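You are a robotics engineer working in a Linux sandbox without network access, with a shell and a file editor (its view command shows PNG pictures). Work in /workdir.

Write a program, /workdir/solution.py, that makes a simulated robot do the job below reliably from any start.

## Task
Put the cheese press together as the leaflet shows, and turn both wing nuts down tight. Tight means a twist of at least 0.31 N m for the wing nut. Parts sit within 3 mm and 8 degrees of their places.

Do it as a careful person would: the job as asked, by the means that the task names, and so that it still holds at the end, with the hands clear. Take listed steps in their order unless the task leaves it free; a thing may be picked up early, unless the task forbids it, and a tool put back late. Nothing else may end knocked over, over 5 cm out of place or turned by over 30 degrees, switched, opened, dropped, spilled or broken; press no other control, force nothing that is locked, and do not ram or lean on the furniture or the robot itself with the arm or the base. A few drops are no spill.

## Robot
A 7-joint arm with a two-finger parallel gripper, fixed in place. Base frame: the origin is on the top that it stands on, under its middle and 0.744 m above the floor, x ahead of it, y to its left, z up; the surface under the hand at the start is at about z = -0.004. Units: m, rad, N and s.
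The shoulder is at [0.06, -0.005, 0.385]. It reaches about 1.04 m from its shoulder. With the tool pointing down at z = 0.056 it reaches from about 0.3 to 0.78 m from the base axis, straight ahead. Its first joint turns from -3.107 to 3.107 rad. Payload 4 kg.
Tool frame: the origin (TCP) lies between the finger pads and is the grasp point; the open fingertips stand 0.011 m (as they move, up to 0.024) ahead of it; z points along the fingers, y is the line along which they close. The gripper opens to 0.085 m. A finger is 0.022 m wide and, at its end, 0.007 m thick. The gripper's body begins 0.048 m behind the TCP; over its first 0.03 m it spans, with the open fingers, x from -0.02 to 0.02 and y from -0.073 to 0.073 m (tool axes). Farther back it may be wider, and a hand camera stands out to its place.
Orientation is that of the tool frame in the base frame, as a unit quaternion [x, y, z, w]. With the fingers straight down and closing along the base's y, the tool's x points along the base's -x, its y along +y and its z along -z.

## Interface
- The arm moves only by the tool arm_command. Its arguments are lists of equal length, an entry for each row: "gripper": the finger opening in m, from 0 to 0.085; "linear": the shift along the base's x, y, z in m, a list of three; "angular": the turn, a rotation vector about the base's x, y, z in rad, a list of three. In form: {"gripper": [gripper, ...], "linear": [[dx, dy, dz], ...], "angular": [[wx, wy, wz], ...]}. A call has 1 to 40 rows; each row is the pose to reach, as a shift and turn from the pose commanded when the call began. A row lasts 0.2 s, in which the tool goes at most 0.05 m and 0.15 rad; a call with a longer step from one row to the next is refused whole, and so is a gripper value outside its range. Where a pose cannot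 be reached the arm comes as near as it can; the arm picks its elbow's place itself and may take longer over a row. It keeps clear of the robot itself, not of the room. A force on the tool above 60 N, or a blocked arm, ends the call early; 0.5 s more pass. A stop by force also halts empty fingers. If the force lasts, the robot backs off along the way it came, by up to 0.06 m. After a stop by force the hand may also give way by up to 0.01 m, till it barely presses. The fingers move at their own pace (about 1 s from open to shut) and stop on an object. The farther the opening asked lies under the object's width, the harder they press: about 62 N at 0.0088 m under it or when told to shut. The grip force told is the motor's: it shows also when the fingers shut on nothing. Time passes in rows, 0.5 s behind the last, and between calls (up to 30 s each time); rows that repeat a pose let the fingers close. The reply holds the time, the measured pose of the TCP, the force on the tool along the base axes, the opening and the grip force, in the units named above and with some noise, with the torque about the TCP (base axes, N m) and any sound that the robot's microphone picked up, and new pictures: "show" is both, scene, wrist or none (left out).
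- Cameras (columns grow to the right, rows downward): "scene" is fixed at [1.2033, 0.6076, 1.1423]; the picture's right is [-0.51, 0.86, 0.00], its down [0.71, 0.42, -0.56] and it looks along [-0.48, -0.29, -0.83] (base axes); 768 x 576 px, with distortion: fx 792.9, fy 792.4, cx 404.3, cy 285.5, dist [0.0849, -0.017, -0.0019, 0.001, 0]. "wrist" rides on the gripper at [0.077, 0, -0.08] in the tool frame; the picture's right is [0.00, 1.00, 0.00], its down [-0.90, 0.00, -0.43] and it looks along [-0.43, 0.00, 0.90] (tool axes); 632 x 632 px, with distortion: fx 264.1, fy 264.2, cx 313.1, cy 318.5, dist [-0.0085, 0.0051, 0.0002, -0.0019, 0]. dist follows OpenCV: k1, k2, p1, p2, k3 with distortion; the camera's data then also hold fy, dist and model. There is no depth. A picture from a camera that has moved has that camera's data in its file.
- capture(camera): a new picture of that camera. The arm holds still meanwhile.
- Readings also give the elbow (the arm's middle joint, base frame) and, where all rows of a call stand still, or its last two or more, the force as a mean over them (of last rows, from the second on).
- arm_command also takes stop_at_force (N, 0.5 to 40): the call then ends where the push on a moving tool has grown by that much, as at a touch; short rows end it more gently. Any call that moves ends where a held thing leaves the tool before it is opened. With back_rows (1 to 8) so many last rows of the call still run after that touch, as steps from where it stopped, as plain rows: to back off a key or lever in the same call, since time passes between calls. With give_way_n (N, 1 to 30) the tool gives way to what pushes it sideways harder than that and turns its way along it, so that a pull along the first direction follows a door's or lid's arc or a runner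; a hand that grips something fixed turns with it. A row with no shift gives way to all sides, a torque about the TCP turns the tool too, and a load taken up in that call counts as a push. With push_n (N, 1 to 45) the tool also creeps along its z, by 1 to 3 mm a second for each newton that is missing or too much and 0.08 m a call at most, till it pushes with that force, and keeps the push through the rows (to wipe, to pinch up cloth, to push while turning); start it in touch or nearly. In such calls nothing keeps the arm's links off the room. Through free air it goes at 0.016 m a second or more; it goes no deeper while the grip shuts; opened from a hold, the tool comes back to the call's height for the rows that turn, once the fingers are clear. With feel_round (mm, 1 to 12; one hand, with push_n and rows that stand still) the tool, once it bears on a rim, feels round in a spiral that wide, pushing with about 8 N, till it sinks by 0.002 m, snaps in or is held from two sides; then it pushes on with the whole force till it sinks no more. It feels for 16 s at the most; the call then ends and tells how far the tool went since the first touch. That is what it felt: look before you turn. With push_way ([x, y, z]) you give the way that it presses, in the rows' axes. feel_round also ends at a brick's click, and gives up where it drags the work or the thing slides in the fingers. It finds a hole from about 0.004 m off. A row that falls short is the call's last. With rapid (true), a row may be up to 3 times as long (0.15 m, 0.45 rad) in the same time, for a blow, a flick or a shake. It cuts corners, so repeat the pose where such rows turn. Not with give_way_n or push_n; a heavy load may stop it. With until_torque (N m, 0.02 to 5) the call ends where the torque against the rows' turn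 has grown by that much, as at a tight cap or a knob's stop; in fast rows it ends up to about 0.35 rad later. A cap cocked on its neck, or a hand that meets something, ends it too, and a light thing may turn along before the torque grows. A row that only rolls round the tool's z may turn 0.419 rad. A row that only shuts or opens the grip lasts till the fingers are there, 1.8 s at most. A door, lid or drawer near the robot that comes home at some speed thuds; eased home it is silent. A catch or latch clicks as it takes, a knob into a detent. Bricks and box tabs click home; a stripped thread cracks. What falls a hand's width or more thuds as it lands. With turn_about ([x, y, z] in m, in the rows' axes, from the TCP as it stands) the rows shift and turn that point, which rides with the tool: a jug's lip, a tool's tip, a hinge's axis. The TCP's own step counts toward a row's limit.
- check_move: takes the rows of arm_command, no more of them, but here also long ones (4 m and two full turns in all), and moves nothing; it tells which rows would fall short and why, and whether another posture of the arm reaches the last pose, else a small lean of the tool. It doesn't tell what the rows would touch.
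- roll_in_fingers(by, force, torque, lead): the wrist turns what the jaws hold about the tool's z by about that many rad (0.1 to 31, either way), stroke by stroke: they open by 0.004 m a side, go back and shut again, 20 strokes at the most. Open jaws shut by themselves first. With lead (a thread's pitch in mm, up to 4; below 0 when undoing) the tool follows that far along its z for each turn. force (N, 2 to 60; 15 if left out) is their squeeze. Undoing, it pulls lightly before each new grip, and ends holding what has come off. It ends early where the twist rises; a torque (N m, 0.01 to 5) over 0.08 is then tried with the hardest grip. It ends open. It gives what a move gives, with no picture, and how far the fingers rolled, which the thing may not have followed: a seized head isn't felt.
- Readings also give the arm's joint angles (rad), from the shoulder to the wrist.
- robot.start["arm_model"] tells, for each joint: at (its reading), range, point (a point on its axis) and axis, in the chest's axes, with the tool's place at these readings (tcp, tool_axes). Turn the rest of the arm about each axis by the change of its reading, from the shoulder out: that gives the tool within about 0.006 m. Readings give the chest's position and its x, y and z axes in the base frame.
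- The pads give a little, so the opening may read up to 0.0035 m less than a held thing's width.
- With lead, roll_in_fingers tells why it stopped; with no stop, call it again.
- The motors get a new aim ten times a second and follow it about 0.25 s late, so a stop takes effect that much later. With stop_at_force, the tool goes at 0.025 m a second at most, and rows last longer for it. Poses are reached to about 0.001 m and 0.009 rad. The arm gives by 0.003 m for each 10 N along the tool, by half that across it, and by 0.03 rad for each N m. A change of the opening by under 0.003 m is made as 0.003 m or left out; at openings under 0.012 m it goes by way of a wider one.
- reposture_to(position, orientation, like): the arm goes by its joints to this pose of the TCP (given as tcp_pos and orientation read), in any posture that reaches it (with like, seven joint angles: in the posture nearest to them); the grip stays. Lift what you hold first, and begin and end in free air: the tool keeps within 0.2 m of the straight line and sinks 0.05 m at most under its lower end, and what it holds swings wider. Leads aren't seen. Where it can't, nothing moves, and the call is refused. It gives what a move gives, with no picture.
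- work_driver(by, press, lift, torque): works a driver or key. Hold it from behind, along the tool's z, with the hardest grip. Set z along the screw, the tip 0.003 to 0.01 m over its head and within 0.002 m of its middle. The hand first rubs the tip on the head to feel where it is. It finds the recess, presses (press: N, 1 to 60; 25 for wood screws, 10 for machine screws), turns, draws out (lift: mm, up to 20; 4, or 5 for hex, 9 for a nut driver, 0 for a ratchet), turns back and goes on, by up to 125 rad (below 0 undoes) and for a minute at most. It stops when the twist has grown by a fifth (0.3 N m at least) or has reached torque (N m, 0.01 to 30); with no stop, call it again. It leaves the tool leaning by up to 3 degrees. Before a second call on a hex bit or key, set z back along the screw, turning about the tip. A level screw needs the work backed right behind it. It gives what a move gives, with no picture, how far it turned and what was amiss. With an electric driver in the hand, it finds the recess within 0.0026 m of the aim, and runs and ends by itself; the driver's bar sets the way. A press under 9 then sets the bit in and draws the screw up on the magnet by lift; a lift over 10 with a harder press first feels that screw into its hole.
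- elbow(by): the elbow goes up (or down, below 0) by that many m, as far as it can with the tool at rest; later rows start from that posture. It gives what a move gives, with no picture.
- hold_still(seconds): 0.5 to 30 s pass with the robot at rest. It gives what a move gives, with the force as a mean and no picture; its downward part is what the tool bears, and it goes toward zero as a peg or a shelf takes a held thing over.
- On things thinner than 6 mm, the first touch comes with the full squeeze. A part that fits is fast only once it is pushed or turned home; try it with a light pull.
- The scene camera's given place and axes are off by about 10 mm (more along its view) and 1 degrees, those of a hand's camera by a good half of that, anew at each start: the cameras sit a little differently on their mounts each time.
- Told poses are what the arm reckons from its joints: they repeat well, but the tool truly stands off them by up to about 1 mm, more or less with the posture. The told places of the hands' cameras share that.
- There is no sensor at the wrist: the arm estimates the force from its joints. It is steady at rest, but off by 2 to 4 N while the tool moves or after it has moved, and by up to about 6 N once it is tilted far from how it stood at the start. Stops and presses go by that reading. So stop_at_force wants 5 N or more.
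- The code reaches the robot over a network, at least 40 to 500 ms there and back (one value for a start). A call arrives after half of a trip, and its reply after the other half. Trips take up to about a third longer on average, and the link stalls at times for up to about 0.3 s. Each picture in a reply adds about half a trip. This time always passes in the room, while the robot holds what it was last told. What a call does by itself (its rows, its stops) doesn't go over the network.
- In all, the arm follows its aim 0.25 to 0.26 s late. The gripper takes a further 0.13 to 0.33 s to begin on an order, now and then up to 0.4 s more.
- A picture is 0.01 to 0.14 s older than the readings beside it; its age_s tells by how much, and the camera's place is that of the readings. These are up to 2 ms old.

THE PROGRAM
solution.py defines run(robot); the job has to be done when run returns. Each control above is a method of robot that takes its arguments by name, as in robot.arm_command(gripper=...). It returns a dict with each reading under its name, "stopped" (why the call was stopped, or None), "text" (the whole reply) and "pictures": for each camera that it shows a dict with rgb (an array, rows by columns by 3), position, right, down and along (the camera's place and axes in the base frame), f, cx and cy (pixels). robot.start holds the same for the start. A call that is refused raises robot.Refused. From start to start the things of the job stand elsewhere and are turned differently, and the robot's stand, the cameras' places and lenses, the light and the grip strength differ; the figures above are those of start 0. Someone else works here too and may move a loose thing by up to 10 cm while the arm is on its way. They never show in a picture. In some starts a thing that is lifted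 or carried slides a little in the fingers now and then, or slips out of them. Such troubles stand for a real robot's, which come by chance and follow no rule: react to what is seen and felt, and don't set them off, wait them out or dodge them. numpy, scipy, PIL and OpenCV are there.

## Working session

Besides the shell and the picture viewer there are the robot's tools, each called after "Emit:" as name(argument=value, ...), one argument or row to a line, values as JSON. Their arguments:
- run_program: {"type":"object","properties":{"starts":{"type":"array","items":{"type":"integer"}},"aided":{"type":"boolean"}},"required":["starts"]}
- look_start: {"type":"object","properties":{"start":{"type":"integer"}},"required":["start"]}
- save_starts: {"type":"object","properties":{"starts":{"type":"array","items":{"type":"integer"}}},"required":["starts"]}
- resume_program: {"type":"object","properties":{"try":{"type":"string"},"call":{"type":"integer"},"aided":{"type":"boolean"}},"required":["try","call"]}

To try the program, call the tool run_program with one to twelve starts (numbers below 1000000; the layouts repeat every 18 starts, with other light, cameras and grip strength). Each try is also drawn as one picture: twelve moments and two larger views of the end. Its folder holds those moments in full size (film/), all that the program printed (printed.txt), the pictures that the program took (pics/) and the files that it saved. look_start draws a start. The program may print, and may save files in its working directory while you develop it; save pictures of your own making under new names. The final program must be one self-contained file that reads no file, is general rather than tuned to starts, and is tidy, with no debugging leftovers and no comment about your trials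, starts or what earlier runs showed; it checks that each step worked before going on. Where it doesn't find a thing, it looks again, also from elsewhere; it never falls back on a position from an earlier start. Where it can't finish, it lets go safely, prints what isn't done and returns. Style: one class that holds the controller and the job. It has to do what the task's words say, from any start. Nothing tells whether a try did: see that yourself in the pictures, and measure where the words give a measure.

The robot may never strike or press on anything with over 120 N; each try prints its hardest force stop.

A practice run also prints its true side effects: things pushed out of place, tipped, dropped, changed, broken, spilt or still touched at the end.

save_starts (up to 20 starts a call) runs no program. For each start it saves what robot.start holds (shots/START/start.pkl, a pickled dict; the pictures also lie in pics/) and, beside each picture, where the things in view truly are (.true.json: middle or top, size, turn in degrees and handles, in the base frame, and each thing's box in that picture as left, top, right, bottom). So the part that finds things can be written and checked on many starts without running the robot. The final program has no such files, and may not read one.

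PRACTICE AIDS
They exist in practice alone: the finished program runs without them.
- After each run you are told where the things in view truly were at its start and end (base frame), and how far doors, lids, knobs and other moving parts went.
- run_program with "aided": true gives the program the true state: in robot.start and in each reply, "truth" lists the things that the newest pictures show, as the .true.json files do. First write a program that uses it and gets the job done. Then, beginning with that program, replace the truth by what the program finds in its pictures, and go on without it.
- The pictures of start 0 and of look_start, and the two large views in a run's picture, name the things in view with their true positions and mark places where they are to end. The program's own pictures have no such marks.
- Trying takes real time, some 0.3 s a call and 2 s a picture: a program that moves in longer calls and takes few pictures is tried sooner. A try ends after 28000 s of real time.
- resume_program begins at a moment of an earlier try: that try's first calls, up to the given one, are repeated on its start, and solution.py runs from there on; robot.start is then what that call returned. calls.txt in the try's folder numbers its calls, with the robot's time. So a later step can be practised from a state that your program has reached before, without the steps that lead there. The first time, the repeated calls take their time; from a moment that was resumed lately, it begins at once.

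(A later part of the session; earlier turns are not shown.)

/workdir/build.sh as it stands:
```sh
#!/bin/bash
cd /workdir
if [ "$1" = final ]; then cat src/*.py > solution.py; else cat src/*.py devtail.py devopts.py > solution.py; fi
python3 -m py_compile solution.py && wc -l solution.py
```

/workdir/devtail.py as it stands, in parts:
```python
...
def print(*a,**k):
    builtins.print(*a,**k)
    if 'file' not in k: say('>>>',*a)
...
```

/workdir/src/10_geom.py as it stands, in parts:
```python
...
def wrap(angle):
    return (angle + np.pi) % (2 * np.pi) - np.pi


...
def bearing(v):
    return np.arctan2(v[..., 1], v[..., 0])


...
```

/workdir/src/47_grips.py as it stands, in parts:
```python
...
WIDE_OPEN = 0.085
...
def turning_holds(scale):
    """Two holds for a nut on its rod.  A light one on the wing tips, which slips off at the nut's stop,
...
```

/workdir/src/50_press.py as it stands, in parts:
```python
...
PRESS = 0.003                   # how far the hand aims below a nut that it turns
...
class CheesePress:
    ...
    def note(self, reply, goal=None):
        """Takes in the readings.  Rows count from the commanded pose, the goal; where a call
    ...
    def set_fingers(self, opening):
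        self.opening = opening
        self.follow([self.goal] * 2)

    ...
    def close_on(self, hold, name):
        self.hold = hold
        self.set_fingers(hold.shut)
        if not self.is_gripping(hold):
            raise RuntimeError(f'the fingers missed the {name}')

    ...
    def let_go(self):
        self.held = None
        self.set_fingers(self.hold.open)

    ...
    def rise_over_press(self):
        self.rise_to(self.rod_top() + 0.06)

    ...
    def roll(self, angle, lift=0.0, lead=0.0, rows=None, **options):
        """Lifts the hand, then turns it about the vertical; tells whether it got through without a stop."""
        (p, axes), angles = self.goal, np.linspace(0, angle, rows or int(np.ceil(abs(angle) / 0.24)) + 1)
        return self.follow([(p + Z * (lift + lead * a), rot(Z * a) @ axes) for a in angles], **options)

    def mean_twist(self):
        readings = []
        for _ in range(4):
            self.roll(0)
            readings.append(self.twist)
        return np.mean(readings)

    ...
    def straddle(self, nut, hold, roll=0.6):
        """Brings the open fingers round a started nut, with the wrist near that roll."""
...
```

```bash
cd /workdir && sed -n 481,1000p src/50_press.py
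```

```text
    def set_down(self, tilt):
        """Sets the held part on a free spot, at that tilt.  Where it touches too soon, something may
        lie there unseen, unless it touches just as soon at another spot."""
        blocked, gap = [], 0.0
        for _ in range(4):
            spot = self.best_spot(tilt, blocked)
            p, axes = tool_pose(spot.p, spot.R, self.hold)
            self.travel(p + Z * 0.045, axes)
            self.feel(p - Z * 0.012, axes, step=0.0025)
            last_gap, gap = gap, self.p[2] - p[2]
            if gap < 0.005 or abs(gap - last_gap) < 0.003:
                break
            blocked += solids_of(spot)
        self.let_go()
        if tilt_of(spot.R) < 1:
            spot = posed(spot, at_height(spot.p, self.table), rot(Z * bearing(spot.R[:, 0])))
        spot.score = SURE
        self.loose.append(spot)
        if is_bar(spot):
            self.move(self.p - axes[:, 2] * 0.025, step=0.005)
        self.rise_to(self.p[2] + 0.06)
        return spot

    def check_hold(self, view):
        """Follows a part that has slid down in the fingers; a pinched wall has to be taken anew."""
        part = self.in_hand()
        seen = max((fit(posed(part, part.p - Z * sag), [view], [SHIFT_Z]) for sag in np.arange(0, 0.014, 0.0015)),
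                   key=lambda seen: seen.score - 8 * norm(seen.p - part.p))
        is_pinched = GRIPS[part.name].out
        if part.p[2] - seen.p[2] > (0.008 if is_pinched else 0.0042):
            self.hold = taken_at(self.hold, seen, self.p, self.R)
            if is_pinched:
                raise RuntimeError(f'the {part.name} has slid in the fingers')

    def aim(self, name, side, turn):
        """The tool's pose for the held part on its seat, after a look at both."""
        view = self.look()
        self.check_hold(view)
        part = self.in_hand()
        hide(view, points_of(part))
        self.check_stand([view])
        seat = self.seat_of(name, side)
        return tool_pose(seat.p, rot(Z * turn) @ seat.R, self.hold)

    def find_middle(self, part, p, axes):
        """The middle of the play that the gripped part has in what guides it, found by pushing each way."""
        for shift, turn in [(X, 0), (Y, 0)] + [(0 * X, 0.02)] * is_bar(part):
            ends = []
            for sign in (1, -1):
                self.follow([(p + sign * 0.0022 * shift, rot(Z * sign * turn) @ axes)] * 2)
                ends.append((np.dot(self.p - p, shift), rotvec(self.R @ axes.T)[2] * bool(turn)))
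            along, about = np.mean(ends, 0)
            p, axes = p + along * shift, rot(Z * about) @ axes
        return p, axes

    def lower(self, p, axes):
        """Lowers the held part till the tool is at p's height, feeling round where it catches."""
        spec, k, z = KINDS[self.held.name], self.stand.scale * MM, p[2]
        shifts, shift = iter(FEELING_ROUND), 0
        for _ in FEELING_ROUND:
            self.settle(at_height(p + shift, self.p[2]), axes)
            for _ in range(2):
                self.feel(at_height(p + shift, z - 0.003), axes, step=0.0025)
                if self.p[2] - z < min(0.55 * (spec.ledge - spec.seat) * k, 0.006):
                    return
            is_guided = self.p[2] - z < (spec.entry - spec.seat) * k - 0.008
            self.move(self.p + Z * 0.003)
            if is_guided:
                p, axes = self.find_middle(self.held, at_height(p + shift, self.p[2]), axes)
            shift = 0 if is_guided else next(shifts)
        raise RuntimeError(f"the {self.held.name} doesn't go in")

    def insert(self, name, side, turn):
        spec, k = KINDS[name], self.stand.scale * MM
        seat = self.seat_of(name, side)
        p, axes = tool_pose(seat.p, rot(Z * turn) @ seat.R, self.hold)
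        self.travel(p + Z * ((ROD_TOP - spec.seat) * k + 0.03), axes)
        p, axes = self.aim(name, side, turn)
        self.settle(at_height(p, self.p[2]), axes)
        if self.feel(p + Z * ((spec.entry - spec.seat) * k + 0.008), axes, step=0.005, force=10):
            raise RuntimeError(f'the {name} met something on its way down')
        p, axes = self.aim(name, side, turn)
        if name == 'nut':
            self.start_nut(side, p, axes)
        else:
            self.lower(p, axes)
        self.let_go()
        self.rise_over_press()
        if not self.is_seated(name, side, [self.look()]):
            raise RuntimeError(f'the {name} is not seen on its seat')

    def rise_over_press(self):
        self.rise_to(self.rod_top() + 0.06)

    def is_seated(self, name, side, views, least=LIKELY):
        """Whether the part is seen in its place; the bars rock on the pusher, and what they bear with them."""
        self.check_stand(views)
        seat = self.seat_of(name, side)
        if name == 'nut':
            nut = self.nuts.setdefault(side, started_nut(side, 0))
            nut.part = seen = upright_nut(posed(seat, at_height(seat.p, self.rod_top() - nut.depth)), views)
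        else:
            freedom = [SHIFT_X, SHIFT_Y] + [TURN_X, TURN_Y, TURN_Z] * is_bar(seat)
            seen = likeliest(fit(posed(seat, seat.p + Z * z), views, freedom) for z in (0.003, 0, -0.003, -0.006))
        return seen.score > least and norm(flat(seen.p - seat.p)) < (0.009 if name == 'spring' else 0.0045)

    # ----- the nuts -----

    def roll(self, angle, lift=0.0, lead=0.0, rows=None, **options):
        """Lifts the hand, then turns it about the vertical; tells whether it got through without a stop."""
        (p, axes), angles = self.goal, np.linspace(0, angle, rows or int(np.ceil(abs(angle) / 0.24)) + 1)
        return self.follow([(p + Z * (lift + lead * a), rot(Z * a) @ axes) for a in angles], **options)

    def mean_twist(self):
        readings = []
        for _ in range(4):
            self.roll(0)
            readings.append(self.twist)
        return np.mean(readings)

    def start_nut(self, side, p, axes):
        """Sets the held nut on its rod and turns it under a light push, till it withstands a light pull."""
        above, angle = self.p[2], roll_of(p, axes) + np.pi / 2
        for shift in [0] + FEELING_ROUND[:16]:
            self.settle(at_height(p + shift, above), axes)
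            self.feel(p + shift - Z * 0.003, axes, step=0.001)
            self.roll(-angle, lift=-0.0012, lead=LEAD)
            z = self.p[2]
            self.roll(0, lift=0.0032)
            if self.p[2] - z < 0.0008:
                self.roll(0, lift=-0.0015)
                self.nuts[side] = started_nut(side, angle)
                return
            self.roll(angle, lift=-0.002, lead=LEAD)
        raise RuntimeError("the nut doesn't take on its thread")

    def straddle(self, nut, hold, roll=0.6):
        """Brings the open fingers round a started nut, with the wrist near that roll."""
        from_afar = norm(flat(self.p - nut.part.p)) > 0.01
        if from_afar:
            self.rise_over_press()
            self.opening = hold.open
            p, axes = self.stroke_start(nut, hold, roll)
            self.travel(p + Z * 0.04, axes)
        view = self.look()
        if from_afar:
            self.check_stand([view])
            nut.part.p = at_height(self.seat_of('nut', nut.side).p, nut.part.p[2])
        seen = upright_nut(nut.part, [view])
        if seen.score < LIKELY:
            raise RuntimeError('the nut is not seen on its rod')
        nut.part = seen
        p, axes = self.stroke_start(nut, hold, roll)
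        self.swing_to(at_height(p, max(p[2], self.p[2])), axes)
        if self.feel(p, axes, step=0.005) and self.p[2] > p[2] + 0.003:
            raise RuntimeError('the fingers met something beside the nut')

    @staticmethod
    def stroke_start(nut, hold, roll=0.6):
        poses = [tool_pose(nut.part.p, rot(Z * (bearing(nut.part.R[:, 0]) + turn)), hold) for turn in (0, np.pi)]
        return min(poses, key=lambda pose: abs(roll_of(*pose) - roll))

    def stroke(self, nut, hold, angle, torque=0.4):
        """Grips the nut and turns it down, pressing so that the stand stays, till it bears on something."""
        self.close_on(hold, 'nut')
        yaw = bearing(self.R[:, 0])
        is_free = self.roll(-angle, lift=-PRESS, lead=LEAD, rows=ROWS, until_torque=torque)
        turned = wrap(yaw - bearing(self.R[:, 0]) - angle / 2) + angle / 2
        nut.depth += turned * LEAD
        nut.part = posed(nut.part, nut.part.p - Z * turned * LEAD, rot(-Z * turned) @ nut.part.R)
        nut.bears = not (is_free and self.is_gripping(hold))

    def wind(self, torque):
        """Winds the wrist against a nut at its stop; tells whether the reading soon came to that torque."""
        self.roll(0, lift=-2 * PRESS)
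        for _ in range(18):
            if self.twist > torque and self.mean_twist() > torque:
                return True
            self.roll(-0.008)
        return False

    def run_down(self, nut, depth):
        """Turns a started nut down, by half turns at most, till it is that deep or comes to a stop."""
        hold, _ = turning_holds(self.stand.scale)
        self.straddle(nut, hold)
        nut.bears = False
        while nut.depth < depth - 0.0001 and not nut.bears:
            p, axes = self.stroke_start(nut, hold)
            self.roll(roll_of(p, axes) - roll_of(*self.goal), lift=p[2] - self.goal[0][2])
            self.stroke(nut, hold, min(roll_of(p, axes) + np.pi / 2, (depth - nut.depth) / LEAD))
            self.let_go()

    def slacken(self, nut):
        _, hold = turning_holds(self.stand.scale)
        for _ in range(2):
            self.straddle(nut, hold, -1.0)
            self.stroke(nut, hold, -2.0, 1.2)
            self.let_go()

    def tighten(self, nut):
        """Turns the nut on till it bears well over the twist that is asked for.  A stop that yields
        hints at a caught top bar, and counts only once that has been centred again and again."""
        _, hold = turning_holds(self.stand.scale)
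        soft_stops = 0
        for _ in range(7):
            self.straddle(nut, hold)
            idle = self.mean_twist()
            self.stroke(nut, hold, 0.8)
            if not nut.bears:
                self.let_go()
                self.run_down(nut, nut.depth + 0.002)
                continue
            is_firm = self.wind(idle + 2 * TIGHT) or self.setbacks > 3
            nut.twist = self.mean_twist()
            self.let_go()
            nut.twist -= self.mean_twist()
            if is_firm and nut.twist > 1.4 * TIGHT:
                return
            soft_stops += not is_firm
            if soft_stops > 1:
                break
        raise RuntimeError("a nut doesn't come tight")

    def centre_top_bar(self):
        """Off the middle, the bar may be caught where the rods' threads end and their shanks begin."""
        bar = self.seat_of('top bar', 0)
        hold = make_hold(bar, GRIPS[bar.name], bar.p[2] - 0.004, middle_of(bar), pointing_down(bearing(bar.R[:, 0])))
        p, axes = tool_pose(bar.p, rot(Z * self.best_turn(bar, hold)[0]) @ bar.R, hold)
        self.rise_over_press()
        self.opening = hold.open
        self.travel(p + Z * 0.03, axes)
        if self.feel(p, axes) and self.p[2] > p[2] + 0.003:
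            raise RuntimeError('the fingers met something beside the top bar')
        self.close_on(hold, bar.name)
        self.follow([self.find_middle(bar, p - Z * 0.002, axes)] * 2)
        self.let_go()

    def tighten_nuts(self):
        """Turns the nuts down in turn, so that the top bar stays level, till both are found still tight."""
        first, second = self.nuts[-1], self.nuts[1]
        for nut in (first, second):
            if nut.bears:
                self.slacken(nut)
        self.centre_top_bar()
        way = self.rod_top() - self.seat_of('nut', 1).p[2]
        self.run_down(first, way + 0.001)
        for nut in (second, first):
            self.run_down(nut, way + 0.004)
            self.tighten(nut)
        still_tight = 0
        for nut in (second, first) * 3:
            depth = nut.depth
            self.tighten(nut)
            still_tight = still_tight + 1 if nut.depth - depth < 0.6 * LEAD else 0
            if still_tight == 2:
                self.rise_over_press()
                return
        raise RuntimeError("the nuts don't stay tight")

    # ----- the steps -----

    def fit_part(self, name, side):
        """Takes a part of that name, by way of a free spot if need be, and puts it on its seat."""
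        near = self.seat_of(name, side).p
        for shifts in range(6):
            part, views = self.find(name, near)
            hold, turn = self.choose(part, self.seat_of(name, side), shifts)
            if turn is not None:
                self.pick_up(part, hold, views)
                self.insert(name, side, turn)
                return
            near = (self.shift(part, hold, views) if hold else self.drag(part)).p
        raise RuntimeError(f'the {name} cannot be brought into a good grip')

    def choose(self, part, seat, shifts):
        """The best hold, if any, and, if that one brings the part straight to its seat, its turn there.
        The more often the part has been shifted, the less a further shift is worth."""
        best = (np.inf, None, None)
        for cost, hold in self.ranked_holds(part):
            if cost > best[0]:
                break
            turn, more = None, 0.0 if hold.direct else 1.0 + 2 * shifts
            if hold.direct and is_upright(part):
                turn, more = self.best_turn(seat, hold)
            if cost + more < best[0]:
                best = (cost + more, hold, turn)
        return best[1:]

    def shift(self, part, hold, views):
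        """Moves a part to a free spot, and stands it up if the hold allows."""
        tilt = 0 if is_upright(part) else righting_tilt(hold) if hold.direct else tilt_of(part.R)
        self.pick_up(part, hold, views)
        return self.set_down(tilt)

    def empty_pan(self):
        """Takes out whatever lies in the pan."""
        for _ in range(4):
            pan, _ = self.find('pan', self.stand.p)
            inside = [part for part in self.loose if norm(flat(part.p - pan.p)) < 0.05 and part is not pan]
            if not inside:
                return
            part, views = self.find(inside[0].name, pan.p)
            for _, hold in self.ranked_holds(part)[:1]:
                self.shift(part, hold, views)
        raise RuntimeError('the pan cannot be emptied')

    def to_do(self):
        return [step for step in STEPS if step not in self.fitted]

    def work(self):
        if self.free_area is None:
            self.get_bearings()
        for name, side in self.to_do():
            if name == 'pan':
                self.empty_pan()
            self.fit_part(name, side)
            self.fitted.append((name, side))
            self.setbacks = 0
        self.tighten_nuts()

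    def get_clear(self):
        """Draws the hand back and up, and puts aside what it holds."""
        if not self.held:
            self.set_fingers(max(self.opening, self.hold.open) if self.hold else self.opening)
        top = self.rod_top() + 0.03
        if self.held:
            top += self.p[2] - self.in_hand().p[2]
        if self.p[2] < top and self.feel(within_reach(at_height(self.p, top), self.R), self.R, 0.005, 12):
            self.held = None
            raise RuntimeError('the hand is caught')
        if self.held:
            self.set_down(0 if is_upright(self.in_hand()) else tilt_of(self.held.R))

    def recover(self):
        """Clears the hand and sees afresh how things lie.  The part in work may have been guided to its seat."""
        self.get_clear()
        self.survey()
        for name, side in self.to_do()[:1]:
            middle = middle_of(self.seat_of(name, side))
            if name not in ('pan', 'mould') and self.is_seated(name, side, self.inspect(middle), PLAIN):
                spare = sorted(self.named(name), key=self.credit, reverse=True)[:int(side > 0)]
                self.loose = [part for part in self.loose if part.name != name] + spare
                self.fitted.append((name, side))
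                self.setbacks = 0

    def give_up(self):
        """Lets go where nothing falls, and tells what is left."""
        for last_chance in (False, False, True):
            try:
                if self.held and last_chance and self.feel(at_height(self.p, self.table), self.R):
                    self.held = None
                if self.table is not None:
                    self.get_clear()
                break
            except (RuntimeError, self.robot.Refused) as trouble:
                print(f'While letting go: {trouble}.')
        left = [f'fitting the {name}' for name, _ in self.to_do()] + ['turning the wing nuts down tight']
        print(f"Not done: {', '.join(left)}.")

    def assemble(self):
        while self.setbacks < PATIENCE:
            try:
                if self.setbacks and self.free_area is not None:
                    self.recover()
                self.work()
                print('The press is put together, and both wing nuts are tight.')
                return
            except (RuntimeError, self.robot.Refused) as trouble:
                print(f'Setback: {trouble}.')
                self.setbacks += 1
        self.give_up()


def run(robot):
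    CheesePress(robot).assemble()
```

```bash
cd /workdir && tail -12 runs/043_start110/log.txt | cut -c1-160; tail -3 runs/043_start110/calls.txt | cut -c1-200; python3 - <<'E'
import pickle
s=pickle.load(open('/workdir/runs/043_start110/states.pkl','rb'))
print(sorted(s)[-6:])
E
```

```text
[545]   stroke True depth 7.71 w 0.0428 q [ 0.27  0.23  0.12  2.43 -0.06  0.49 -0.37]
[549]   straddle nut [298.6  41.8 194.6] yaw 78 tilt 0 sc 0.49 
[555]   stroke True depth 7.73 w 0.0177 q [ 0.04  0.22 -0.14  2.41  0.06  0.52  0.59]
[575]   twist 0.46
[580]   straddle nut [413.4 174.4 192.1] yaw 120 tilt 0 sc 0.55 
[586]   stroke True depth 8.37 w 0.0179 q [ 0.23  0.5  -0.3   1.95  0.22  0.73  0.9 ]
[607]   twist 0.71
[612]   straddle nut [297.9  42.8 194.6] yaw 75 tilt 0 sc 0.58 
[618]   stroke True depth 7.75 w 0.0177 q [ 0.06  0.22 -0.14  2.42  0.06  0.51  0.55]
[642]   twist 0.57
[643] >>> The press is put together, and both wing nuts are tight.
[643] end t 1595.0 real 2502
641 1593.0 s arm_command
642 1593.9 s arm_command
643 1595.0 s arm_command
[500, 507, 536, 547, 578, 610]
```

```bash
cd /workdir && cat > devopts.py <<'E'
RESUME=('043_start110',610)
def main(job):
    job.note(job.robot.start); job.opening=WIDE_OPEN
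    _, hold = turning_holds(job.stand.scale)
    for side in (1,-1):
        nut=job.nuts[side]
        job.straddle(nut,hold,-1.0)
        idle=job.mean_twist()
        job.close_on(hold,'nut')
        job.roll(0,lift=-3*PRESS)
        y0=bearing(job.R[:,0]); out=[]
        for i in range(45):
            job.roll(0.008)
            out.append('%.0f:%.2f'%(1000*wrap(bearing(job.R[:,0])-y0),job.twist-idle))
        print(side,' '.join(out))
        job.let_go()
    job.rise_over_press()
E
./build.sh
```

```text
1944 solution.py
```

Emit:
resume_program(
  try="043_start110",
  call=643,
)

```text
start 110: the program ran to its end; ended at 1737 s after 115 calls; force stops 0; side effects: none; picture: runs/044_start110/film.png
truly, at the start (base frame, m): cheese press stand middle [0.358, 0.109, 0.095], turned -130.0 degrees; whey pan middle [0.452, 0.291, 0.006], turned 140.0 degrees; cheese mould middle [0.563, 0.121, 0.03], turned 50.0 degrees; follower disc middle [0.621, 0.306, 0.021], turned -130.0 degrees; pusher block middle [0.496, 0.403, 0.038], turned -46.0 degrees; pressure bar middle [0.648, 0.407, 0.005], turned 142.0 degrees; top bar middle [0.727, 0.239, 0.001], turned 34.0 degrees; coil spring middle [0.572, 0.209, 0.015], turned -146.0 degrees; thrust collar middle [0.572, 0.364, 0.001], turned 132.0 degrees; coil spring middle [0.541, 0.429, 0.015], turned -121.0 degrees; thrust collar middle [0.452, 0.291, 0.005], turned 140.0 degrees; wing nut middle [0.648, 0.244, 0.008], turned 50.0 degrees; wing nut middle [0.506, 0.191, 0.004], turned -14.0 degrees; cheese press leaflet middle [0.592, -0.087, 0.129], turned -130.0 degrees
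truly, at the end (base frame, m): cheese press stand middle [0.357, 0.11, 0.095], turned -131.0 degrees; whey pan middle [0.357, 0.109, 0.034], turned 129.0 degrees; cheese mould middle [0.357, 0.109, 0.062], turned 129.0 degrees; follower disc middle [0.356, 0.109, 0.057], turned -111.0 degrees; pusher block middle [0.357, 0.109, 0.081], turned -72.0 degrees; pressure bar middle [0.356, 0.11, 0.122], turned -130.0 degrees; top bar middle [0.357, 0.11, 0.171], turned 49.0 degrees; coil spring middle [0.414, 0.176, 0.148], turned -141.0 degrees; thrust collar middle [0.3, 0.043, 0.181], turned 152.0 degrees; coil spring middle [0.299, 0.043, 0.149], turned -143.0 degrees; thrust collar middle [0.415, 0.176, 0.18], turned 172.0 degrees; wing nut middle [0.299, 0.044, 0.196], turned 96.0 degrees; wing nut middle [0.414, 0.176, 0.195], turned 140.0 degrees; cheese press leaflet middle [0.592, -0.087, 0.129], turned -130.0 degrees
1 6:-0.07 10:-0.07 18:-0.12 30:-0.12 37:-0.15 45:-0.20 51:-0.18 61:-0.17 69:-0.15 78:-0.14 85:-0.17 94:-0.15 99:-0.17 109:-0.18 119:-0.21 125:-0.21 130:-0.21 138:-0.21 149:-0.21 156:-0.17 162:-0.20 167:-0.21 179:-0.21 187:-0.21 194:-0.17 202:-0.23 212:-0.21 219:-0.24 227:-0.17 234:-0.24 242:-0.21 249:-0.24 260:-0.29 267:-0.26 276:-0.24 282:-0.21 290:-0.26 299:-0.29 306:-0.21 315:-0.20 328:-0.15 330:-0.12 337:-0.17 347:-0.15 352:-0.17
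-1 4:0.08 11:0.06 18:0.06 24:0.12 33:0.07 39:0.08 47:0.05 58:0.03 66:0.04 73:0.11 81:0.08 89:0.09 96:0.04 105:-0.01 116:-0.05 123:-0.01 130:0.03 137:0.08 141:0.08 155:0.03 159:0.02 169:-0.02 175:-0.01 183:-0.03 191:-0.03 201:-0.03 208:-0.02 215:-0.03 225:-0.04 229:-0.02 243:-0.05 245:-0.05 261:-0.06 262:-0.03 271:-0.04 280:-0.05 289:-0.09 297:-0.06 307:-0.06 312:-0.04 319:-0.02 329:0.03 338:0.00 345:0.02 351:-0.03
```

```bash
cd /workdir && cat tw.sh; sed -n '611,643p' runs/043_start110/dev_calls.txt | cut -c1-230 | awk '{print}' | sed 's/q \[[^]]*\]//' | cut -c1-170; grep -n "def turning_holds" -A14 src/47_grips.py; grep -n -i "nut" src/20_shapes.py | head -20; python3 -c "
import json,glob
f=glob.glob('shots/0/pics/*wrist*.true.json')+glob.glob('shots/0/pics/*scene*.true.json')
d=json.load(open(f[-1]))
d=d if isinstance(d,list) else d.get('things',d)
for o in d:
    if 'nut' in o['name'] or 'stand' in o['name']: print(o)
"
```

```text
tw () { awk -v a=$2 -v b=$3 '$1>=a && $1<=b' runs/$1/dev_calls.txt | python3 -c "
import sys,re
for l in sys.stdin:
    m=re.match(r'(\d+) (\w+) (\d+) .*? t ([\d.]+) \[(.*?)\] F \[(.*?)\] T \[(.*?)\] w ([\d.]+) ([\d.]+) q \[(.*?)\](.*)',l)
    print(m[1],m[3],'z',m[5].split(',')[2],'F',m[6],'Tz',m[7].split(',')[2],'w',m[8],'q7',m[10].split()[6],m[11].strip()[:20])
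"; }
61:def turning_holds(scale):
62-    """Two holds for a nut on its rod.  A light one on the wing tips, which slips off at the nut's stop,
63-    and one on the hub, in which the fingers' edges push the wings round."""
64-    wings, hub = GRIPS['nut'].width * scale * MM, 17.7 * scale * MM
65-    return [Record(width=width, open=wings + 0.01, shut=width - squeeze,
66-                   p=Z * (0.005 + fingertip(width)), R=pointing_down(yaw))
67-            for width, squeeze, yaw in ((wings, 0.005, np.pi / 2), (hub, 0.01, -0.45))]
68-
69-
70-def either_way(*values):
71-    return [0] + [sign * value for value in values for sign in (1, -1)]
72-
73-
74-def righting_tilt(hold):
75-    """The tilt that is left when a part in this hold is set down as upright as the hand allows."""
101:    'nut': kind([ring(8.0, 12.0), ring(4.8, 12.0, 'top'), flank(9.4, 0, 8.0, 12), wings(),
{'name': 'cheese press stand', 'centre': [0.442, 0.228, 0.096], 'size': [0.235, 0.141, 0.2], 'yaw': -179.0, 'tilt': 0, 'foot_top_z': [-0.004, 0.196], 'box': [362, 117, 494, 292]}
{'name': 'wing nut', 'centre': [0.733, 0.096, 0.007], 'size': [0.044, 0.019, 0.023], 'yaw': 1.0, 'tilt': 0, 'foot_top_z': [-0.004, 0.019], 'box': [264, 301, 281, 325]}
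{'name': 'wing nut', 'centre': [0.752, 0.217, 0.007], 'size': [0.044, 0.019, 0.023], 'yaw': 179.0, 'tilt': 0, 'foot_top_z': [-0.004, 0.019], 'box': [319, 343, 336, 366]}
```

```bash
cd /workdir && . ./tw.sh; tw 043_start110 536 643 | cut -c1-110; echo; tw 044_start110 610 625; echo ...; tw 044_start110 660 690
```

```text
537 2 z  0.2492 F 0.4, -0.1, 1.6 Tz  -0.08 w 0.0529 q7 -0.77 yaw -658
538 9 z  0.2083 F -1.7, -0.5, 1.6 Tz  0.21 w 0.0529 q7 -0.7 yaw -660
539 2 z  0.2085 F -1.69, -0.47, 1.57 Tz  0.21 w 0.0529 q7 -0.7 yaw -660
540 2 z  0.2086 F -1.89, 0.36, 1.34 Tz  0.12 w 0.0428 q7 -0.71 yaw -668
541 40 z  0.2082 F -1.8, 2.3, 9.8 Tz  0.18 w 0.0428 q7 -1.34 yaw -1394
542 2 z  0.2082 F -2.0, 0.22, 1.23 Tz  0.09 w 0.0536 q7 -1.34 yaw -1394
543 15 z  0.2079 F -0.6, -0.1, 0.3 Tz  0.03 w 0.0536 q7 1.35 yaw 1751
544 2 z  0.2084 F 0.02, 1.09, -0.09 Tz  -0.01 w 0.0428 q7 1.36 yaw 1755
545 40 z  0.2077 F -1.0, -0.7, 0.7 Tz  -0.04 w 0.0428 q7 -0.37 yaw -267 stopped in 
546 2 z  0.2077 F -0.9, -0.68, 0.48 Tz  0.0 w 0.0531 q7 -0.37 yaw -267
548 12 z  0.2126 F -0.6, -0.6, -1.1 Tz  -0.14 w 0.0531 q7 0.65 yaw 907
549 1 z  0.2127 F 0.3, 0.1, 0.0 Tz  -0.08 w 0.0531 q7 0.65 yaw 905
550 1 z  0.2127 F 0.29, 0.0, -0.03 Tz  -0.08 w 0.0536 q7 0.65 yaw 905
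551 1 z  0.2127 F 0.27, 0.01, -0.03 Tz  -0.08 w 0.0531 q7 0.65 yaw 905
552 1 z  0.2127 F 0.3, 0.01, -0.04 Tz  -0.09 w 0.0531 q7 0.65 yaw 905
553 1 z  0.2127 F 0.3, -0.01, -0.04 Tz  -0.08 w 0.0531 q7 0.65 yaw 905
554 2 z  0.2128 F 0.76, 0.14, 0.21 Tz  -0.09 w 0.0177 q7 0.65 yaw 907
555 40 z  0.2129 F -0.2, -1.2, 0.4 Tz  0.1 w 0.0177 q7 0.59 yaw 823 stopped in r
556 1 z  0.2129 F -3.5, -1.5, 17.9 Tz  0.06 w 0.0177 q7 0.59 yaw 823
557 2 z  0.2129 F -3.4, -1.7, 17.5 Tz  0.07 w 0.0177 q7 0.59 yaw 823
558 2 z  0.2129 F -3.4, -2.1, 17.6 Tz  0.31 w 0.0177 q7 0.58 yaw 816
559 2 z  0.2129 F -3.9, -1.7, 18.4 Tz  0.35 w 0.0177 q7 0.57 yaw 810
560 2 z  0.2129 F -4.1, -1.9, 18.0 Tz  0.44 w 0.0177 q7 0.57 yaw 806
561 2 z  0.2129 F -4.1, -2.1, 17.7 Tz  0.52 w 0.0173 q7 0.57 yaw 803
562 2 z  0.2129 F -3.8, -1.9, 18.3 Tz  0.69 w 0.0173 q7 0.56 yaw 795
563 1 z  0.2129 F -3.93, -1.85, 18.53 Tz  0.67 w 0.0173 q7 0.56 yaw 795
564 1 z  0.2129 F -3.94, -1.79, 18.5 Tz  0.65 w 0.0173 q7 0.56 yaw 795
565 1 z  0.2129 F -3.9, -1.73, 18.5 Tz  0.67 w 0.0173 q7 0.56 yaw 792
566 1 z  0.2129 F -3.93, -1.71, 18.51 Tz  0.63 w 0.0173 q7 0.56 yaw 792
567 1 z  0.2129 F -3.93, -1.67, 18.53 Tz  0.63 w 0.0173 q7 0.56 yaw 792
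568 1 z  0.2129 F -3.9, -1.64, 18.55 Tz  0.61 w 0.0173 q7 0.56 yaw 792
569 1 z  0.2129 F -3.9, -1.61, 18.53 Tz  0.6 w 0.0173 q7 0.56 yaw 792
570 1 z  0.2129 F -3.9, -1.61, 18.52 Tz  0.61 w 0.0173 q7 0.56 yaw 790
571 2 z  0.2129 F -1.14, -0.45, 0.37 Tz  0.15 w 0.0529 q7 0.56 yaw 792
572 1 z  0.2129 F -1.15, -0.5, 0.25 Tz  0.15 w 0.0529 q7 0.56 yaw 792
573 1 z  0.2129 F -1.16, -0.51, 0.24 Tz  0.15 w 0.0529 q7 0.56 yaw 792
574 1 z  0.2129 F -1.17, -0.51, 0.22 Tz  0.16 w 0.0529 q7 0.56 yaw 792
575 1 z  0.2129 F -1.19, -0.51, 0.26 Tz  0.16 w 0.0529 q7 0.56 yaw 795
576 2 z  0.253 F 0.5, 0.1, -1.3 Tz  -0.09 w 0.0529 q7 0.58 yaw 777
577 12 z  0.2532 F -0.87, -1.56, -0.37 Tz  0.11 w 0.0529 q7 0.95 yaw 1588
579 2 z  0.2529 F 0.1, -1.3, 0.1 Tz  0.13 w 0.0529 q7 1. yaw 1637
580 9 z  0.2102 F 0.4, 0.8, 0.5 Tz  0.3 w 0.0529 q7 0.96 yaw 1639
581 1 z  0.2103 F 0.51, 0.96, 0.44 Tz  0.3 w 0.0529 q7 0.96 yaw 1637
582 1 z  0.2103 F 0.52, 0.93, 0.44 Tz  0.29 w 0.0529 q7 0.96 yaw 1637
583 1 z  0.2103 F 0.51, 0.93, 0.44 Tz  0.3 w 0.0529 q7 0.96 yaw 1637
584 1 z  0.2103 F 0.53, 0.94, 0.47 Tz  0.29 w 0.0529 q7 0.96 yaw 1637
585 2 z  0.2103 F -0.87, 1.23, 0.92 Tz  0.34 w 0.0179 q7 0.96 yaw 1637
586 40 z  0.2104 F -1.6, -1.0, 0.6 Tz  0.21 w 0.0179 q7 0.9 yaw 1564 stopped in 
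587 1 z  0.2104 F -4.2, -2.9, 14.5 Tz  0.18 w 0.0179 q7 0.9 yaw 1564
588 2 z  0.2104 F -4.2, -3.1, 14.4 Tz  0.39 w 0.0179 q7 0.9 yaw 1564
589 2 z  0.2103 F -4.1, -3.3, 14.5 Tz  0.62 w 0.0179 q7 0.9 yaw 1562
590 2 z  0.2103 F -3.7, -3.3, 14.2 Tz  0.58 w 0.0179 q7 0.9 yaw 1559
591 2 z  0.2103 F -4.3, -3.1, 14.7 Tz  0.75 w 0.0179 q7 0.89 yaw 1554
592 2 z  0.2103 F -4.6, -3.3, 14.7 Tz  0.81 w 0.0179 q7 0.89 yaw 1550
593 2 z  0.2104 F -4.5, -3.0, 14.6 Tz  0.85 w 0.0179 q7 0.89 yaw 1543
594 2 z  0.2104 F -3.7, -3.3, 14.5 Tz  0.99 w 0.0179 q7 0.88 yaw 1537
595 1 z  0.2104 F -3.79, -3.43, 14.92 Tz  0.96 w 0.0179 q7 0.88 yaw 1537
596 1 z  0.2104 F -3.82, -3.32, 14.87 Tz  0.95 w 0.0179 q7 0.88 yaw 1534
597 1 z  0.2104 F -3.84, -3.26, 14.88 Tz  0.92 w 0.0179 q7 0.88 yaw 1534
598 1 z  0.2104 F -3.87, -3.18, 14.87 Tz  0.9 w 0.0179 q7 0.87 yaw 1534
599 1 z  0.2104 F -3.91, -3.13, 14.89 Tz  0.88 w 0.0179 q7 0.87 yaw 1531
600 1 z  0.2104 F -3.88, -3.07, 14.87 Tz  0.87 w 0.0179 q7 0.87 yaw 1531
601 1 z  0.2103 F -3.91, -2.99, 14.82 Tz  0.85 w 0.0179 q7 0.87 yaw 1531
602 1 z  0.2103 F -3.94, -2.92, 14.82 Tz  0.83 w 0.0179 q7 0.87 yaw 1531
603 2 z  0.2103 F -1.35, -1.58, 0.45 Tz  0.16 w 0.0531 q7 0.87 yaw 1528
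604 1 z  0.2103 F -1.31, -1.48, 0.24 Tz  0.15 w 0.0531 q7 0.87 yaw 1528
605 1 z  0.2103 F -1.31, -1.5, 0.22 Tz  0.15 w 0.0531 q7 0.87 yaw 1528
606 1 z  0.2103 F -1.33, -1.47, 0.22 Tz  0.16 w 0.0536 q7 0.87 yaw 1528
607 1 z  0.2103 F -1.34, -1.49, 0.24 Tz  0.15 w 0.0531 q7 0.87 yaw 1528
608 2 z  0.2538 F -0.7, 0.1, -1.2 Tz  0.09 w 0.0531 q7 0.89 yaw 1510
609 11 z  0.2524 F -0.3, -0.3, -0.31 Tz  0.1 w 0.0531 q7 0.62 yaw 821
611 2 z  0.2523 F 0.7, 0.6, -1.4 Tz  0.08 w 0.0531 q7 0.66 yaw 865
612 8 z  0.212 F -1.0, -0.4, 2.0 Tz  0.23 w 0.0531 q7 0.61 yaw 865
613 1 z  0.2122 F -0.86, -0.48, 2.09 Tz  0.23 w 0.0531 q7 0.62 yaw 865
614 1 z  0.2122 F -0.85, -0.48, 2.09 Tz  0.23 w 0.0531 q7 0.62 yaw 865
615 1 z  0.2122 F -0.84, -0.48, 2.07 Tz  0.23 w 0.0531 q7 0.62 yaw 865
616 1 z  0.2122 F -0.88, -0.5, 2.06 Tz  0.23 w 0.0531 q7 0.62 yaw 865
617 2 z  0.2121 F -0.86, 0.51, 1.85 Tz  0.16 w 0.0177 q7 0.6 yaw 866
618 40 z  0.2122 F -1.9, -1.5, 1.9 Tz  0.29 w 0.0177 q7 0.55 yaw 795 stopped in r
619 1 z  0.2122 F -4.7, -2.3, 18.7 Tz  0.32 w 0.0177 q7 0.55 yaw 795
620 2 z  0.2122 F -4.7, -2.6, 19.0 Tz  0.52 w 0.0177 q7 0.55 yaw 795
621 2 z  0.2122 F -4.9, -3.0, 19.0 Tz  0.66 w 0.0177 q7 0.55 yaw 789
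622 2 z  0.2122 F -4.9, -2.9, 19.4 Tz  0.73 w 0.0177 q7 0.54 yaw 788
623 2 z  0.2122 F -4.3, -3.3, 18.9 Tz  0.82 w 0.0177 q7 0.54 yaw 780
624 2 z  0.2122 F -4.0, -3.4, 19.0 Tz  0.9 w 0.0177 q7 0.53 yaw 775
625 1 z  0.2122 F -4.01, -3.39, 18.73 Tz  0.86 w 0.0177 q7 0.53 yaw 775
626 1 z  0.2123 F -4.0, -3.32, 18.68 Tz  0.85 w 0.0177 q7 0.53 yaw 775
627 1 z  0.2123 F -3.98, -3.32, 18.74 Tz  0.87 w 0.0177 q7 0.53 yaw 773
628 1 z  0.2123 F -3.98, -3.26, 18.81 Tz  0.82 w 0.0177 q7 0.53 yaw 773
629 2 z  0.2123 F -4.1, -3.6, 19.0 Tz  0.94 w 0.0177 q7 0.53 yaw 771
630 1 z  0.2123 F -4.01, -3.34, 18.74 Tz  0.97 w 0.0177 q7 0.53 yaw 769
631 1 z  0.2123 F -4.03, -3.29, 18.73 Tz  0.95 w 0.0177 q7 0.53 yaw 769
632 1 z  0.2123 F -4.11, -3.21, 18.8 Tz  0.91 w 0.0177 q7 0.53 yaw 769
633 1 z  0.2123 F -4.1, -3.24, 18.75 Tz  0.9 w 0.0177 q7 0.53 yaw 769
634 1 z  0.2123 F -3.93, -3.21, 18.82 Tz  0.86 w 0.0177 q7 0.54 yaw 769
635 1 z  0.2124 F -3.82, -3.19, 18.93 Tz  0.84 w 0.0177 q7 0.54 yaw 769
636 1 z  0.2123 F -3.8, -3.12, 18.96 Tz  0.83 w 0.0177 q7 0.54 yaw 766
637 1 z  0.2123 F -3.79, -3.03, 18.96 Tz  0.83 w 0.0177 q7 0.54 yaw 766
638 2 z  0.2122 F -1.21, -0.8, 0.62 Tz  0.28 w 0.0531 q7 0.54 yaw 766
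639 1 z  0.2122 F -1.22, -0.7, 0.51 Tz  0.27 w 0.0531 q7 0.54 yaw 766
640 1 z  0.2122 F -1.25, -0.7, 0.48 Tz  0.27 w 0.0531 q7 0.54 yaw 766
641 1 z  0.2122 F -1.21, -0.72, 0.52 Tz  0.27 w 0.0531 q7 0.54 yaw 766
642 1 z  0.2122 F -1.22, -0.67, 0.51 Tz  0.27 w 0.0531 q7 0.54 yaw 766
643 2 z  0.2539 F -0.4, -0.4, -0.7 Tz  0.01 w 0.0531 q7 0.56 yaw 749

611 26 z  0.249 F -1.69, -1.51, 0.06 Tz  0.15 w 0.0531 q7 -1.9 yaw -1582
612 2 z  0.2492 F -1.71, -1.64, 0.41 Tz  0.15 w 0.0531 q7 -1.9 yaw -1582
614 2 z  0.2491 F -0.8, -1.2, -0.9 Tz  0.29 w 0.0531 q7 -1.84 yaw -1510
615 8 z  0.2128 F -0.8, -0.8, 0.4 Tz  0.09 w 0.0531 q7 -1.82 yaw -1511
616 1 z  0.2128 F -0.68, -0.78, 0.26 Tz  0.09 w 0.0531 q7 -1.82 yaw -1511
617 1 z  0.2128 F -0.65, -0.78, 0.28 Tz  0.1 w 0.0531 q7 -1.82 yaw -1511
618 1 z  0.2128 F -0.66, -0.77, 0.27 Tz  0.09 w 0.0531 q7 -1.82 yaw -1511
619 1 z  0.2128 F -0.69, -0.79, 0.29 Tz  0.1 w 0.0531 q7 -1.82 yaw -1511
620 2 z  0.2127 F -0.1, -0.62, 0.37 Tz  0.11 w 0.0177 q7 -1.81 yaw -1511
621 1 z  0.2126 F -4.6, -2.8, 20.6 Tz  0.1 w 0.0177 q7 -1.81 yaw -1511
622 2 z  0.2126 F -4.6, -2.5, 20.6 Tz  0.02 w 0.0177 q7 -1.81 yaw -1506
623 2 z  0.2126 F -4.8, -3.0, 20.5 Tz  0.03 w 0.0177 q7 -1.8 yaw -1501
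624 2 z  0.2126 F -6.1, -3.3, 21.2 Tz  -0.02 w 0.0177 q7 -1.8 yaw -1493
625 2 z  0.2126 F -5.9, -3.3, 21.2 Tz  -0.02 w 0.0177 q7 -1.79 yaw -1482
...
660 2 z  0.2125 F -5.2, -1.9, 19.8 Tz  -0.12 w 0.0177 q7 -1.56 yaw -1205
661 2 z  0.2125 F -5.1, -1.7, 19.8 Tz  -0.1 w 0.0177 q7 -1.56 yaw -1197
662 2 z  0.2125 F -5.1, -1.8, 20.0 Tz  -0.05 w 0.0177 q7 -1.54 yaw -1184
663 2 z  0.2125 F -5.1, -1.9, 20.1 Tz  -0.02 w 0.0177 q7 -1.54 yaw -1181
664 2 z  0.2125 F -5.2, -1.8, 19.9 Tz  -0.07 w 0.0177 q7 -1.54 yaw -1175
665 2 z  0.2125 F -5.0, -1.8, 20.0 Tz  -0.06 w 0.0177 q7 -1.53 yaw -1165
666 2 z  0.2125 F -5.0, -1.5, 20.1 Tz  -0.07 w 0.0177 q7 -1.52 yaw -1159
667 2 z  0.2125 F -0.35, -0.21, 0.35 Tz  0.06 w 0.0529 q7 -1.52 yaw -1159
668 2 z  0.2536 F -0.9, -0.8, 0.0 Tz  0.03 w 0.0529 q7 -1.53 yaw -1150
669 15 z  0.2529 F 0.12, 0.48, -0.63 Tz  -0.04 w 0.0529 q7 -2.41 yaw -2312
671 2 z  0.2529 F -0.3, -1.1, 0.3 Tz  0.19 w 0.0529 q7 -2.39 yaw -2283
672 9 z  0.2114 F -0.2, 0.1, 0.6 Tz  0.06 w 0.0529 q7 -2.26 yaw -2284
673 1 z  0.2111 F -0.88, -0.07, 1.37 Tz  0.09 w 0.0529 q7 -2.26 yaw -2284
674 1 z  0.2112 F -0.88, -0.06, 1.39 Tz  0.09 w 0.0529 q7 -2.26 yaw -2284
675 1 z  0.2111 F -0.86, -0.07, 1.4 Tz  0.09 w 0.0529 q7 -2.26 yaw -2284
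676 1 z  0.2111 F -0.86, -0.08, 1.41 Tz  0.08 w 0.0529 q7 -2.26 yaw -2284
677 2 z  0.2111 F -0.64, -0.47, 1.06 Tz  0.19 w 0.0179 q7 -2.26 yaw -2277
678 1 z  0.2111 F -5.3, -0.6, 25.8 Tz  0.19 w 0.0179 q7 -2.25 yaw -2277
679 2 z  0.2111 F -5.9, 0.0, 29.3 Tz  0.17 w 0.0179 q7 -2.24 yaw -2272
680 2 z  0.2111 F -6.4, -0.1, 29.3 Tz  0.15 w 0.0179 q7 -2.24 yaw -2266
681 2 z  0.2111 F -6.1, -0.7, 29.1 Tz  0.15 w 0.0179 q7 -2.23 yaw -2259
682 2 z  0.2111 F -6.4, -0.6, 29.8 Tz  0.21 w 0.0179 q7 -2.22 yaw -2253
683 2 z  0.2111 F -6.7, -1.1, 29.8 Tz  0.16 w 0.0179 q7 -2.22 yaw -2244
684 2 z  0.2111 F -6.5, -1.1, 29.4 Tz  0.17 w 0.0179 q7 -2.21 yaw -2238
685 2 z  0.2111 F -6.7, -1.1, 29.1 Tz  0.14 w 0.0179 q7 -2.2 yaw -2230
686 2 z  0.2111 F -5.9, -1.3, 29.0 Tz  0.12 w 0.0179 q7 -2.19 yaw -2219
687 2 z  0.2111 F -6.5, -1.9, 28.9 Tz  0.13 w 0.0179 q7 -2.18 yaw -2211
688 2 z  0.2111 F -5.5, -1.8, 29.2 Tz  0.2 w 0.0179 q7 -2.18 yaw -2204
689 2 z  0.2111 F -5.5, -1.9, 29.3 Tz  0.17 w 0.0179 q7 -2.17 yaw -2196
690 2 z  0.2111 F -5.7, -1.4, 28.8 Tz  0.18 w 0.0179 q7 -2.16 yaw -2188
```

```bash
cd /workdir && cat > devopts.py <<'E'
RESUME=('043_start110',610)
def truth(job,tag):
    r=job.robot.capture(camera='scene')
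    print(tag,[(o['name'][-5:],o['centre'],o['yaw'],{k:v for k,v in o.items() if k not in('name','centre','yaw','size','tilt','foot_top_z','box')}) for o in r['truth'] if 'nut' in o['name'] or 'stand' in o['name']])
def sweep(job,n,step,tag,limit=9):
    y0=bearing(job.R[:,0]); out=[]
    for i in range(n):
        job.roll(step)
        out.append('%.0f:%.2f'%(1000*wrap(bearing(job.R[:,0])-y0),job.twist))
        if abs(job.twist)>limit: break
    print(tag,' '.join(out))
def main(job):
    job.note(job.robot.start); job.opening=WIDE_OPEN
    wing, hold = turning_holds(job.stand.scale)
    nut=job.nuts[-1]
    truth(job,'start')
    job.straddle(nut,hold)
    job.close_on(hold,'nut')
    job.roll(0,lift=-4*PRESS)
    sweep(job,30,-0.008,'in',1.8); truth(job,'in')
    sweep(job,40,0.008,'out'); truth(job,'out')
    sweep(job,40,-0.008,'in',0.9); truth(job,'in')
    job.let_go()
    nut=job.nuts[1]
    job.straddle(nut,wing)
    r=job.robot.roll_in_fingers(by=3,force=60,torque=0.45,lead=1.5); print(r['text'][-900:]); job.note(r)
    truth(job,'rolled')
    job.set_fingers(hold.open)
    job.straddle(nut,hold)
    job.close_on(hold,'nut')
    job.roll(0,lift=-3*PRESS)
    sweep(job,25,0.008,'out'); truth(job,'out')
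    job.let_go()
    job.rise_over_press()
E
./build.sh
```

```text
1961 solution.py
```

Emit:
resume_program(
  try="043_start110",
  call=643,
  aided=true,
)

```text
start 110: the program ran to its end; ended at 1796 s after 149 calls; force stops 0; side effects: none; picture: runs/045_start110/film.png
truly, at the start (base frame, m): cheese press stand middle [0.358, 0.109, 0.095], turned -130.0 degrees; whey pan middle [0.452, 0.291, 0.006], turned 140.0 degrees; cheese mould middle [0.563, 0.121, 0.03], turned 50.0 degrees; follower disc middle [0.621, 0.306, 0.021], turned -130.0 degrees; pusher block middle [0.496, 0.403, 0.038], turned -46.0 degrees; pressure bar middle [0.648, 0.407, 0.005], turned 142.0 degrees; top bar middle [0.727, 0.239, 0.001], turned 34.0 degrees; coil spring middle [0.572, 0.209, 0.015], turned -146.0 degrees; thrust collar middle [0.572, 0.364, 0.001], turned 132.0 degrees; coil spring middle [0.541, 0.429, 0.015], turned -121.0 degrees; thrust collar middle [0.452, 0.291, 0.005], turned 140.0 degrees; wing nut middle [0.648, 0.244, 0.008], turned 50.0 degrees; wing nut middle [0.506, 0.191, 0.004], turned -14.0 degrees; cheese press leaflet middle [0.592, -0.087, 0.129], turned -130.0 degrees
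truly, at the end (base frame, m): cheese press stand middle [0.449, 0.254, 0.095], turned 58.0 degrees; whey pan middle [0.448, 0.255, 0.034], turned -42.0 degrees; cheese mould middle [0.449, 0.255, 0.062], turned -42.0 degrees; follower disc middle [0.449, 0.255, 0.056], turned 78.0 degrees; pusher block middle [0.449, 0.255, 0.081], turned 116.0 degrees; pressure bar middle [0.449, 0.255, 0.122], turned 58.0 degrees; top bar middle [0.448, 0.254, 0.171], turned -122.0 degrees; coil spring middle [0.402, 0.18, 0.148], turned 48.0 degrees; thrust collar middle [0.495, 0.329, 0.18], turned -18.0 degrees; coil spring middle [0.496, 0.329, 0.149], turned 46.0 degrees; thrust collar middle [0.402, 0.179, 0.18], turned 2.0 degrees; wing nut middle [0.496, 0.329, 0.196], turned -85.0 degrees; wing nut middle [0.402, 0.18, 0.195], turned -52.0 degrees
start [('stand', [0.356, 0.11, 0.095], -131.0, {}), ('g nut', [0.298, 0.043, 0.196], 75.0, {}), ('g nut', [0.414, 0.176, 0.195], 119.0, {})]
in -5:0.39 -12:0.40 -13:0.38 -27:0.33 -31:0.28 -40:0.30 -48:0.36 -48:0.33 -57:0.43 -66:0.52 -66:0.56 -74:0.68 -77:0.78 -86:0.97 -90:1.05 -94:1.11 -100:1.23 -100:1.31 -107:1.52 -111:1.59 -116:1.72 -116:1.82
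in [('stand', [0.356, 0.11, 0.095], -131.0, {}), ('g nut', [0.299, 0.044, 0.196], 75.0, {}), ('g nut', [0.414, 0.176, 0.195], 119.0, {})]
out -2:1.62 -0:1.37 4:1.22 4:1.15 9:0.97 9:0.91 13:0.73 17:0.51 22:0.42 26:0.22 28:0.16 37:0.06 43:0.03 45:0.08 54:0.10 63:0.12 72:0.10 78:0.05 87:-0.04 96:-0.01 104:-0.06 111:0.03 120:0.00 128:0.02 137:0.01 144:0.02 151:0.02 159:0.06 167:0.09 176:0.05 184:0.00 191:0.03 198:0.10 207:0.14 216:0.16 222:0.15 231:0.16 241:0.14 247:0.14 254:0.05
out [('stand', [0.357, 0.109, 0.095], -131.0, {}), ('g nut', [0.299, 0.043, 0.196], 88.0, {}), ('g nut', [0.415, 0.176, 0.195], 119.0, {})]
in 2:0.08 -9:0.21 -13:0.19 -19:0.22 -28:0.20 -34:0.18 -43:0.18 -52:0.20 -64:0.19 -70:0.17 -80:0.28 -86:0.22 -95:0.25 -101:0.28 -113:0.20 -119:0.18 -123:0.26 -132:0.24 -143:0.22 -150:0.20 -158:0.13 -164:0.16 -172:0.16 -185:0.22 -190:0.22 -196:0.18 -204:0.22 -214:0.24 -216:0.35 -218:0.52 -222:0.71 -226:0.70 -233:0.91
in [('stand', [0.357, 0.109, 0.095], -131.0, {}), ('g nut', [0.3, 0.043, 0.196], 75.0, {}), ('g nut', [0.415, 0.176, 0.195], 119.0, {})]
time: 1742.2
tcp_pos: [0.4023, 0.1807, 0.2085]
orientation: [-0.329, 0.944, -0.001, 0.004]
contact_force: [-1.5, 0.1, -0.2]
mean force: [-1.29, 0.14, -0.26]
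torque: [0.13, 0.02, -0.01]
width: 0.0621
grip_force: 0.0
joint angles: [0.984, 0.525, 0.698, 2.019, -0.487, 0.757, -2.463]
elbow: [0.1851, 0.175, 0.7471]
chest position: [-0.0001, -0.0002, 0.3847]
chest axes: [[1.0, 0.0, 0.0], [0.0, 1.0, 0.0], [0.0, 0.0, 1.0]]
fingers rolled: 3.002
strokes: 3
rolled [('stand', [0.449, 0.254, 0.095], 58.0, {}), ('g nut', [0.496, 0.328, 0.196], -96.0, {}), ('g nut', [0.401, 0.18, 0.195], -52.0, {})]
out 7:0.22 14:0.23 22:0.23 29:0.15 36:0.11 44:0.13 52:0.12 62:0.15 69:0.17 79:0.13 86:0.15 92:0.14 103:0.09 112:0.08 119:0.02 129:0.03 136:0.10 144:0.11 149:0.10 157:0.07 169:0.09 176:0.00 183:-0.04 187:-0.03 196:-0.02
out [('stand', [0.449, 0.254, 0.095], 58.0, {}), ('g nut', [0.496, 0.328, 0.196], -85.0, {}), ('g nut', [0.402, 0.18, 0.195], -52.0, {})]
```

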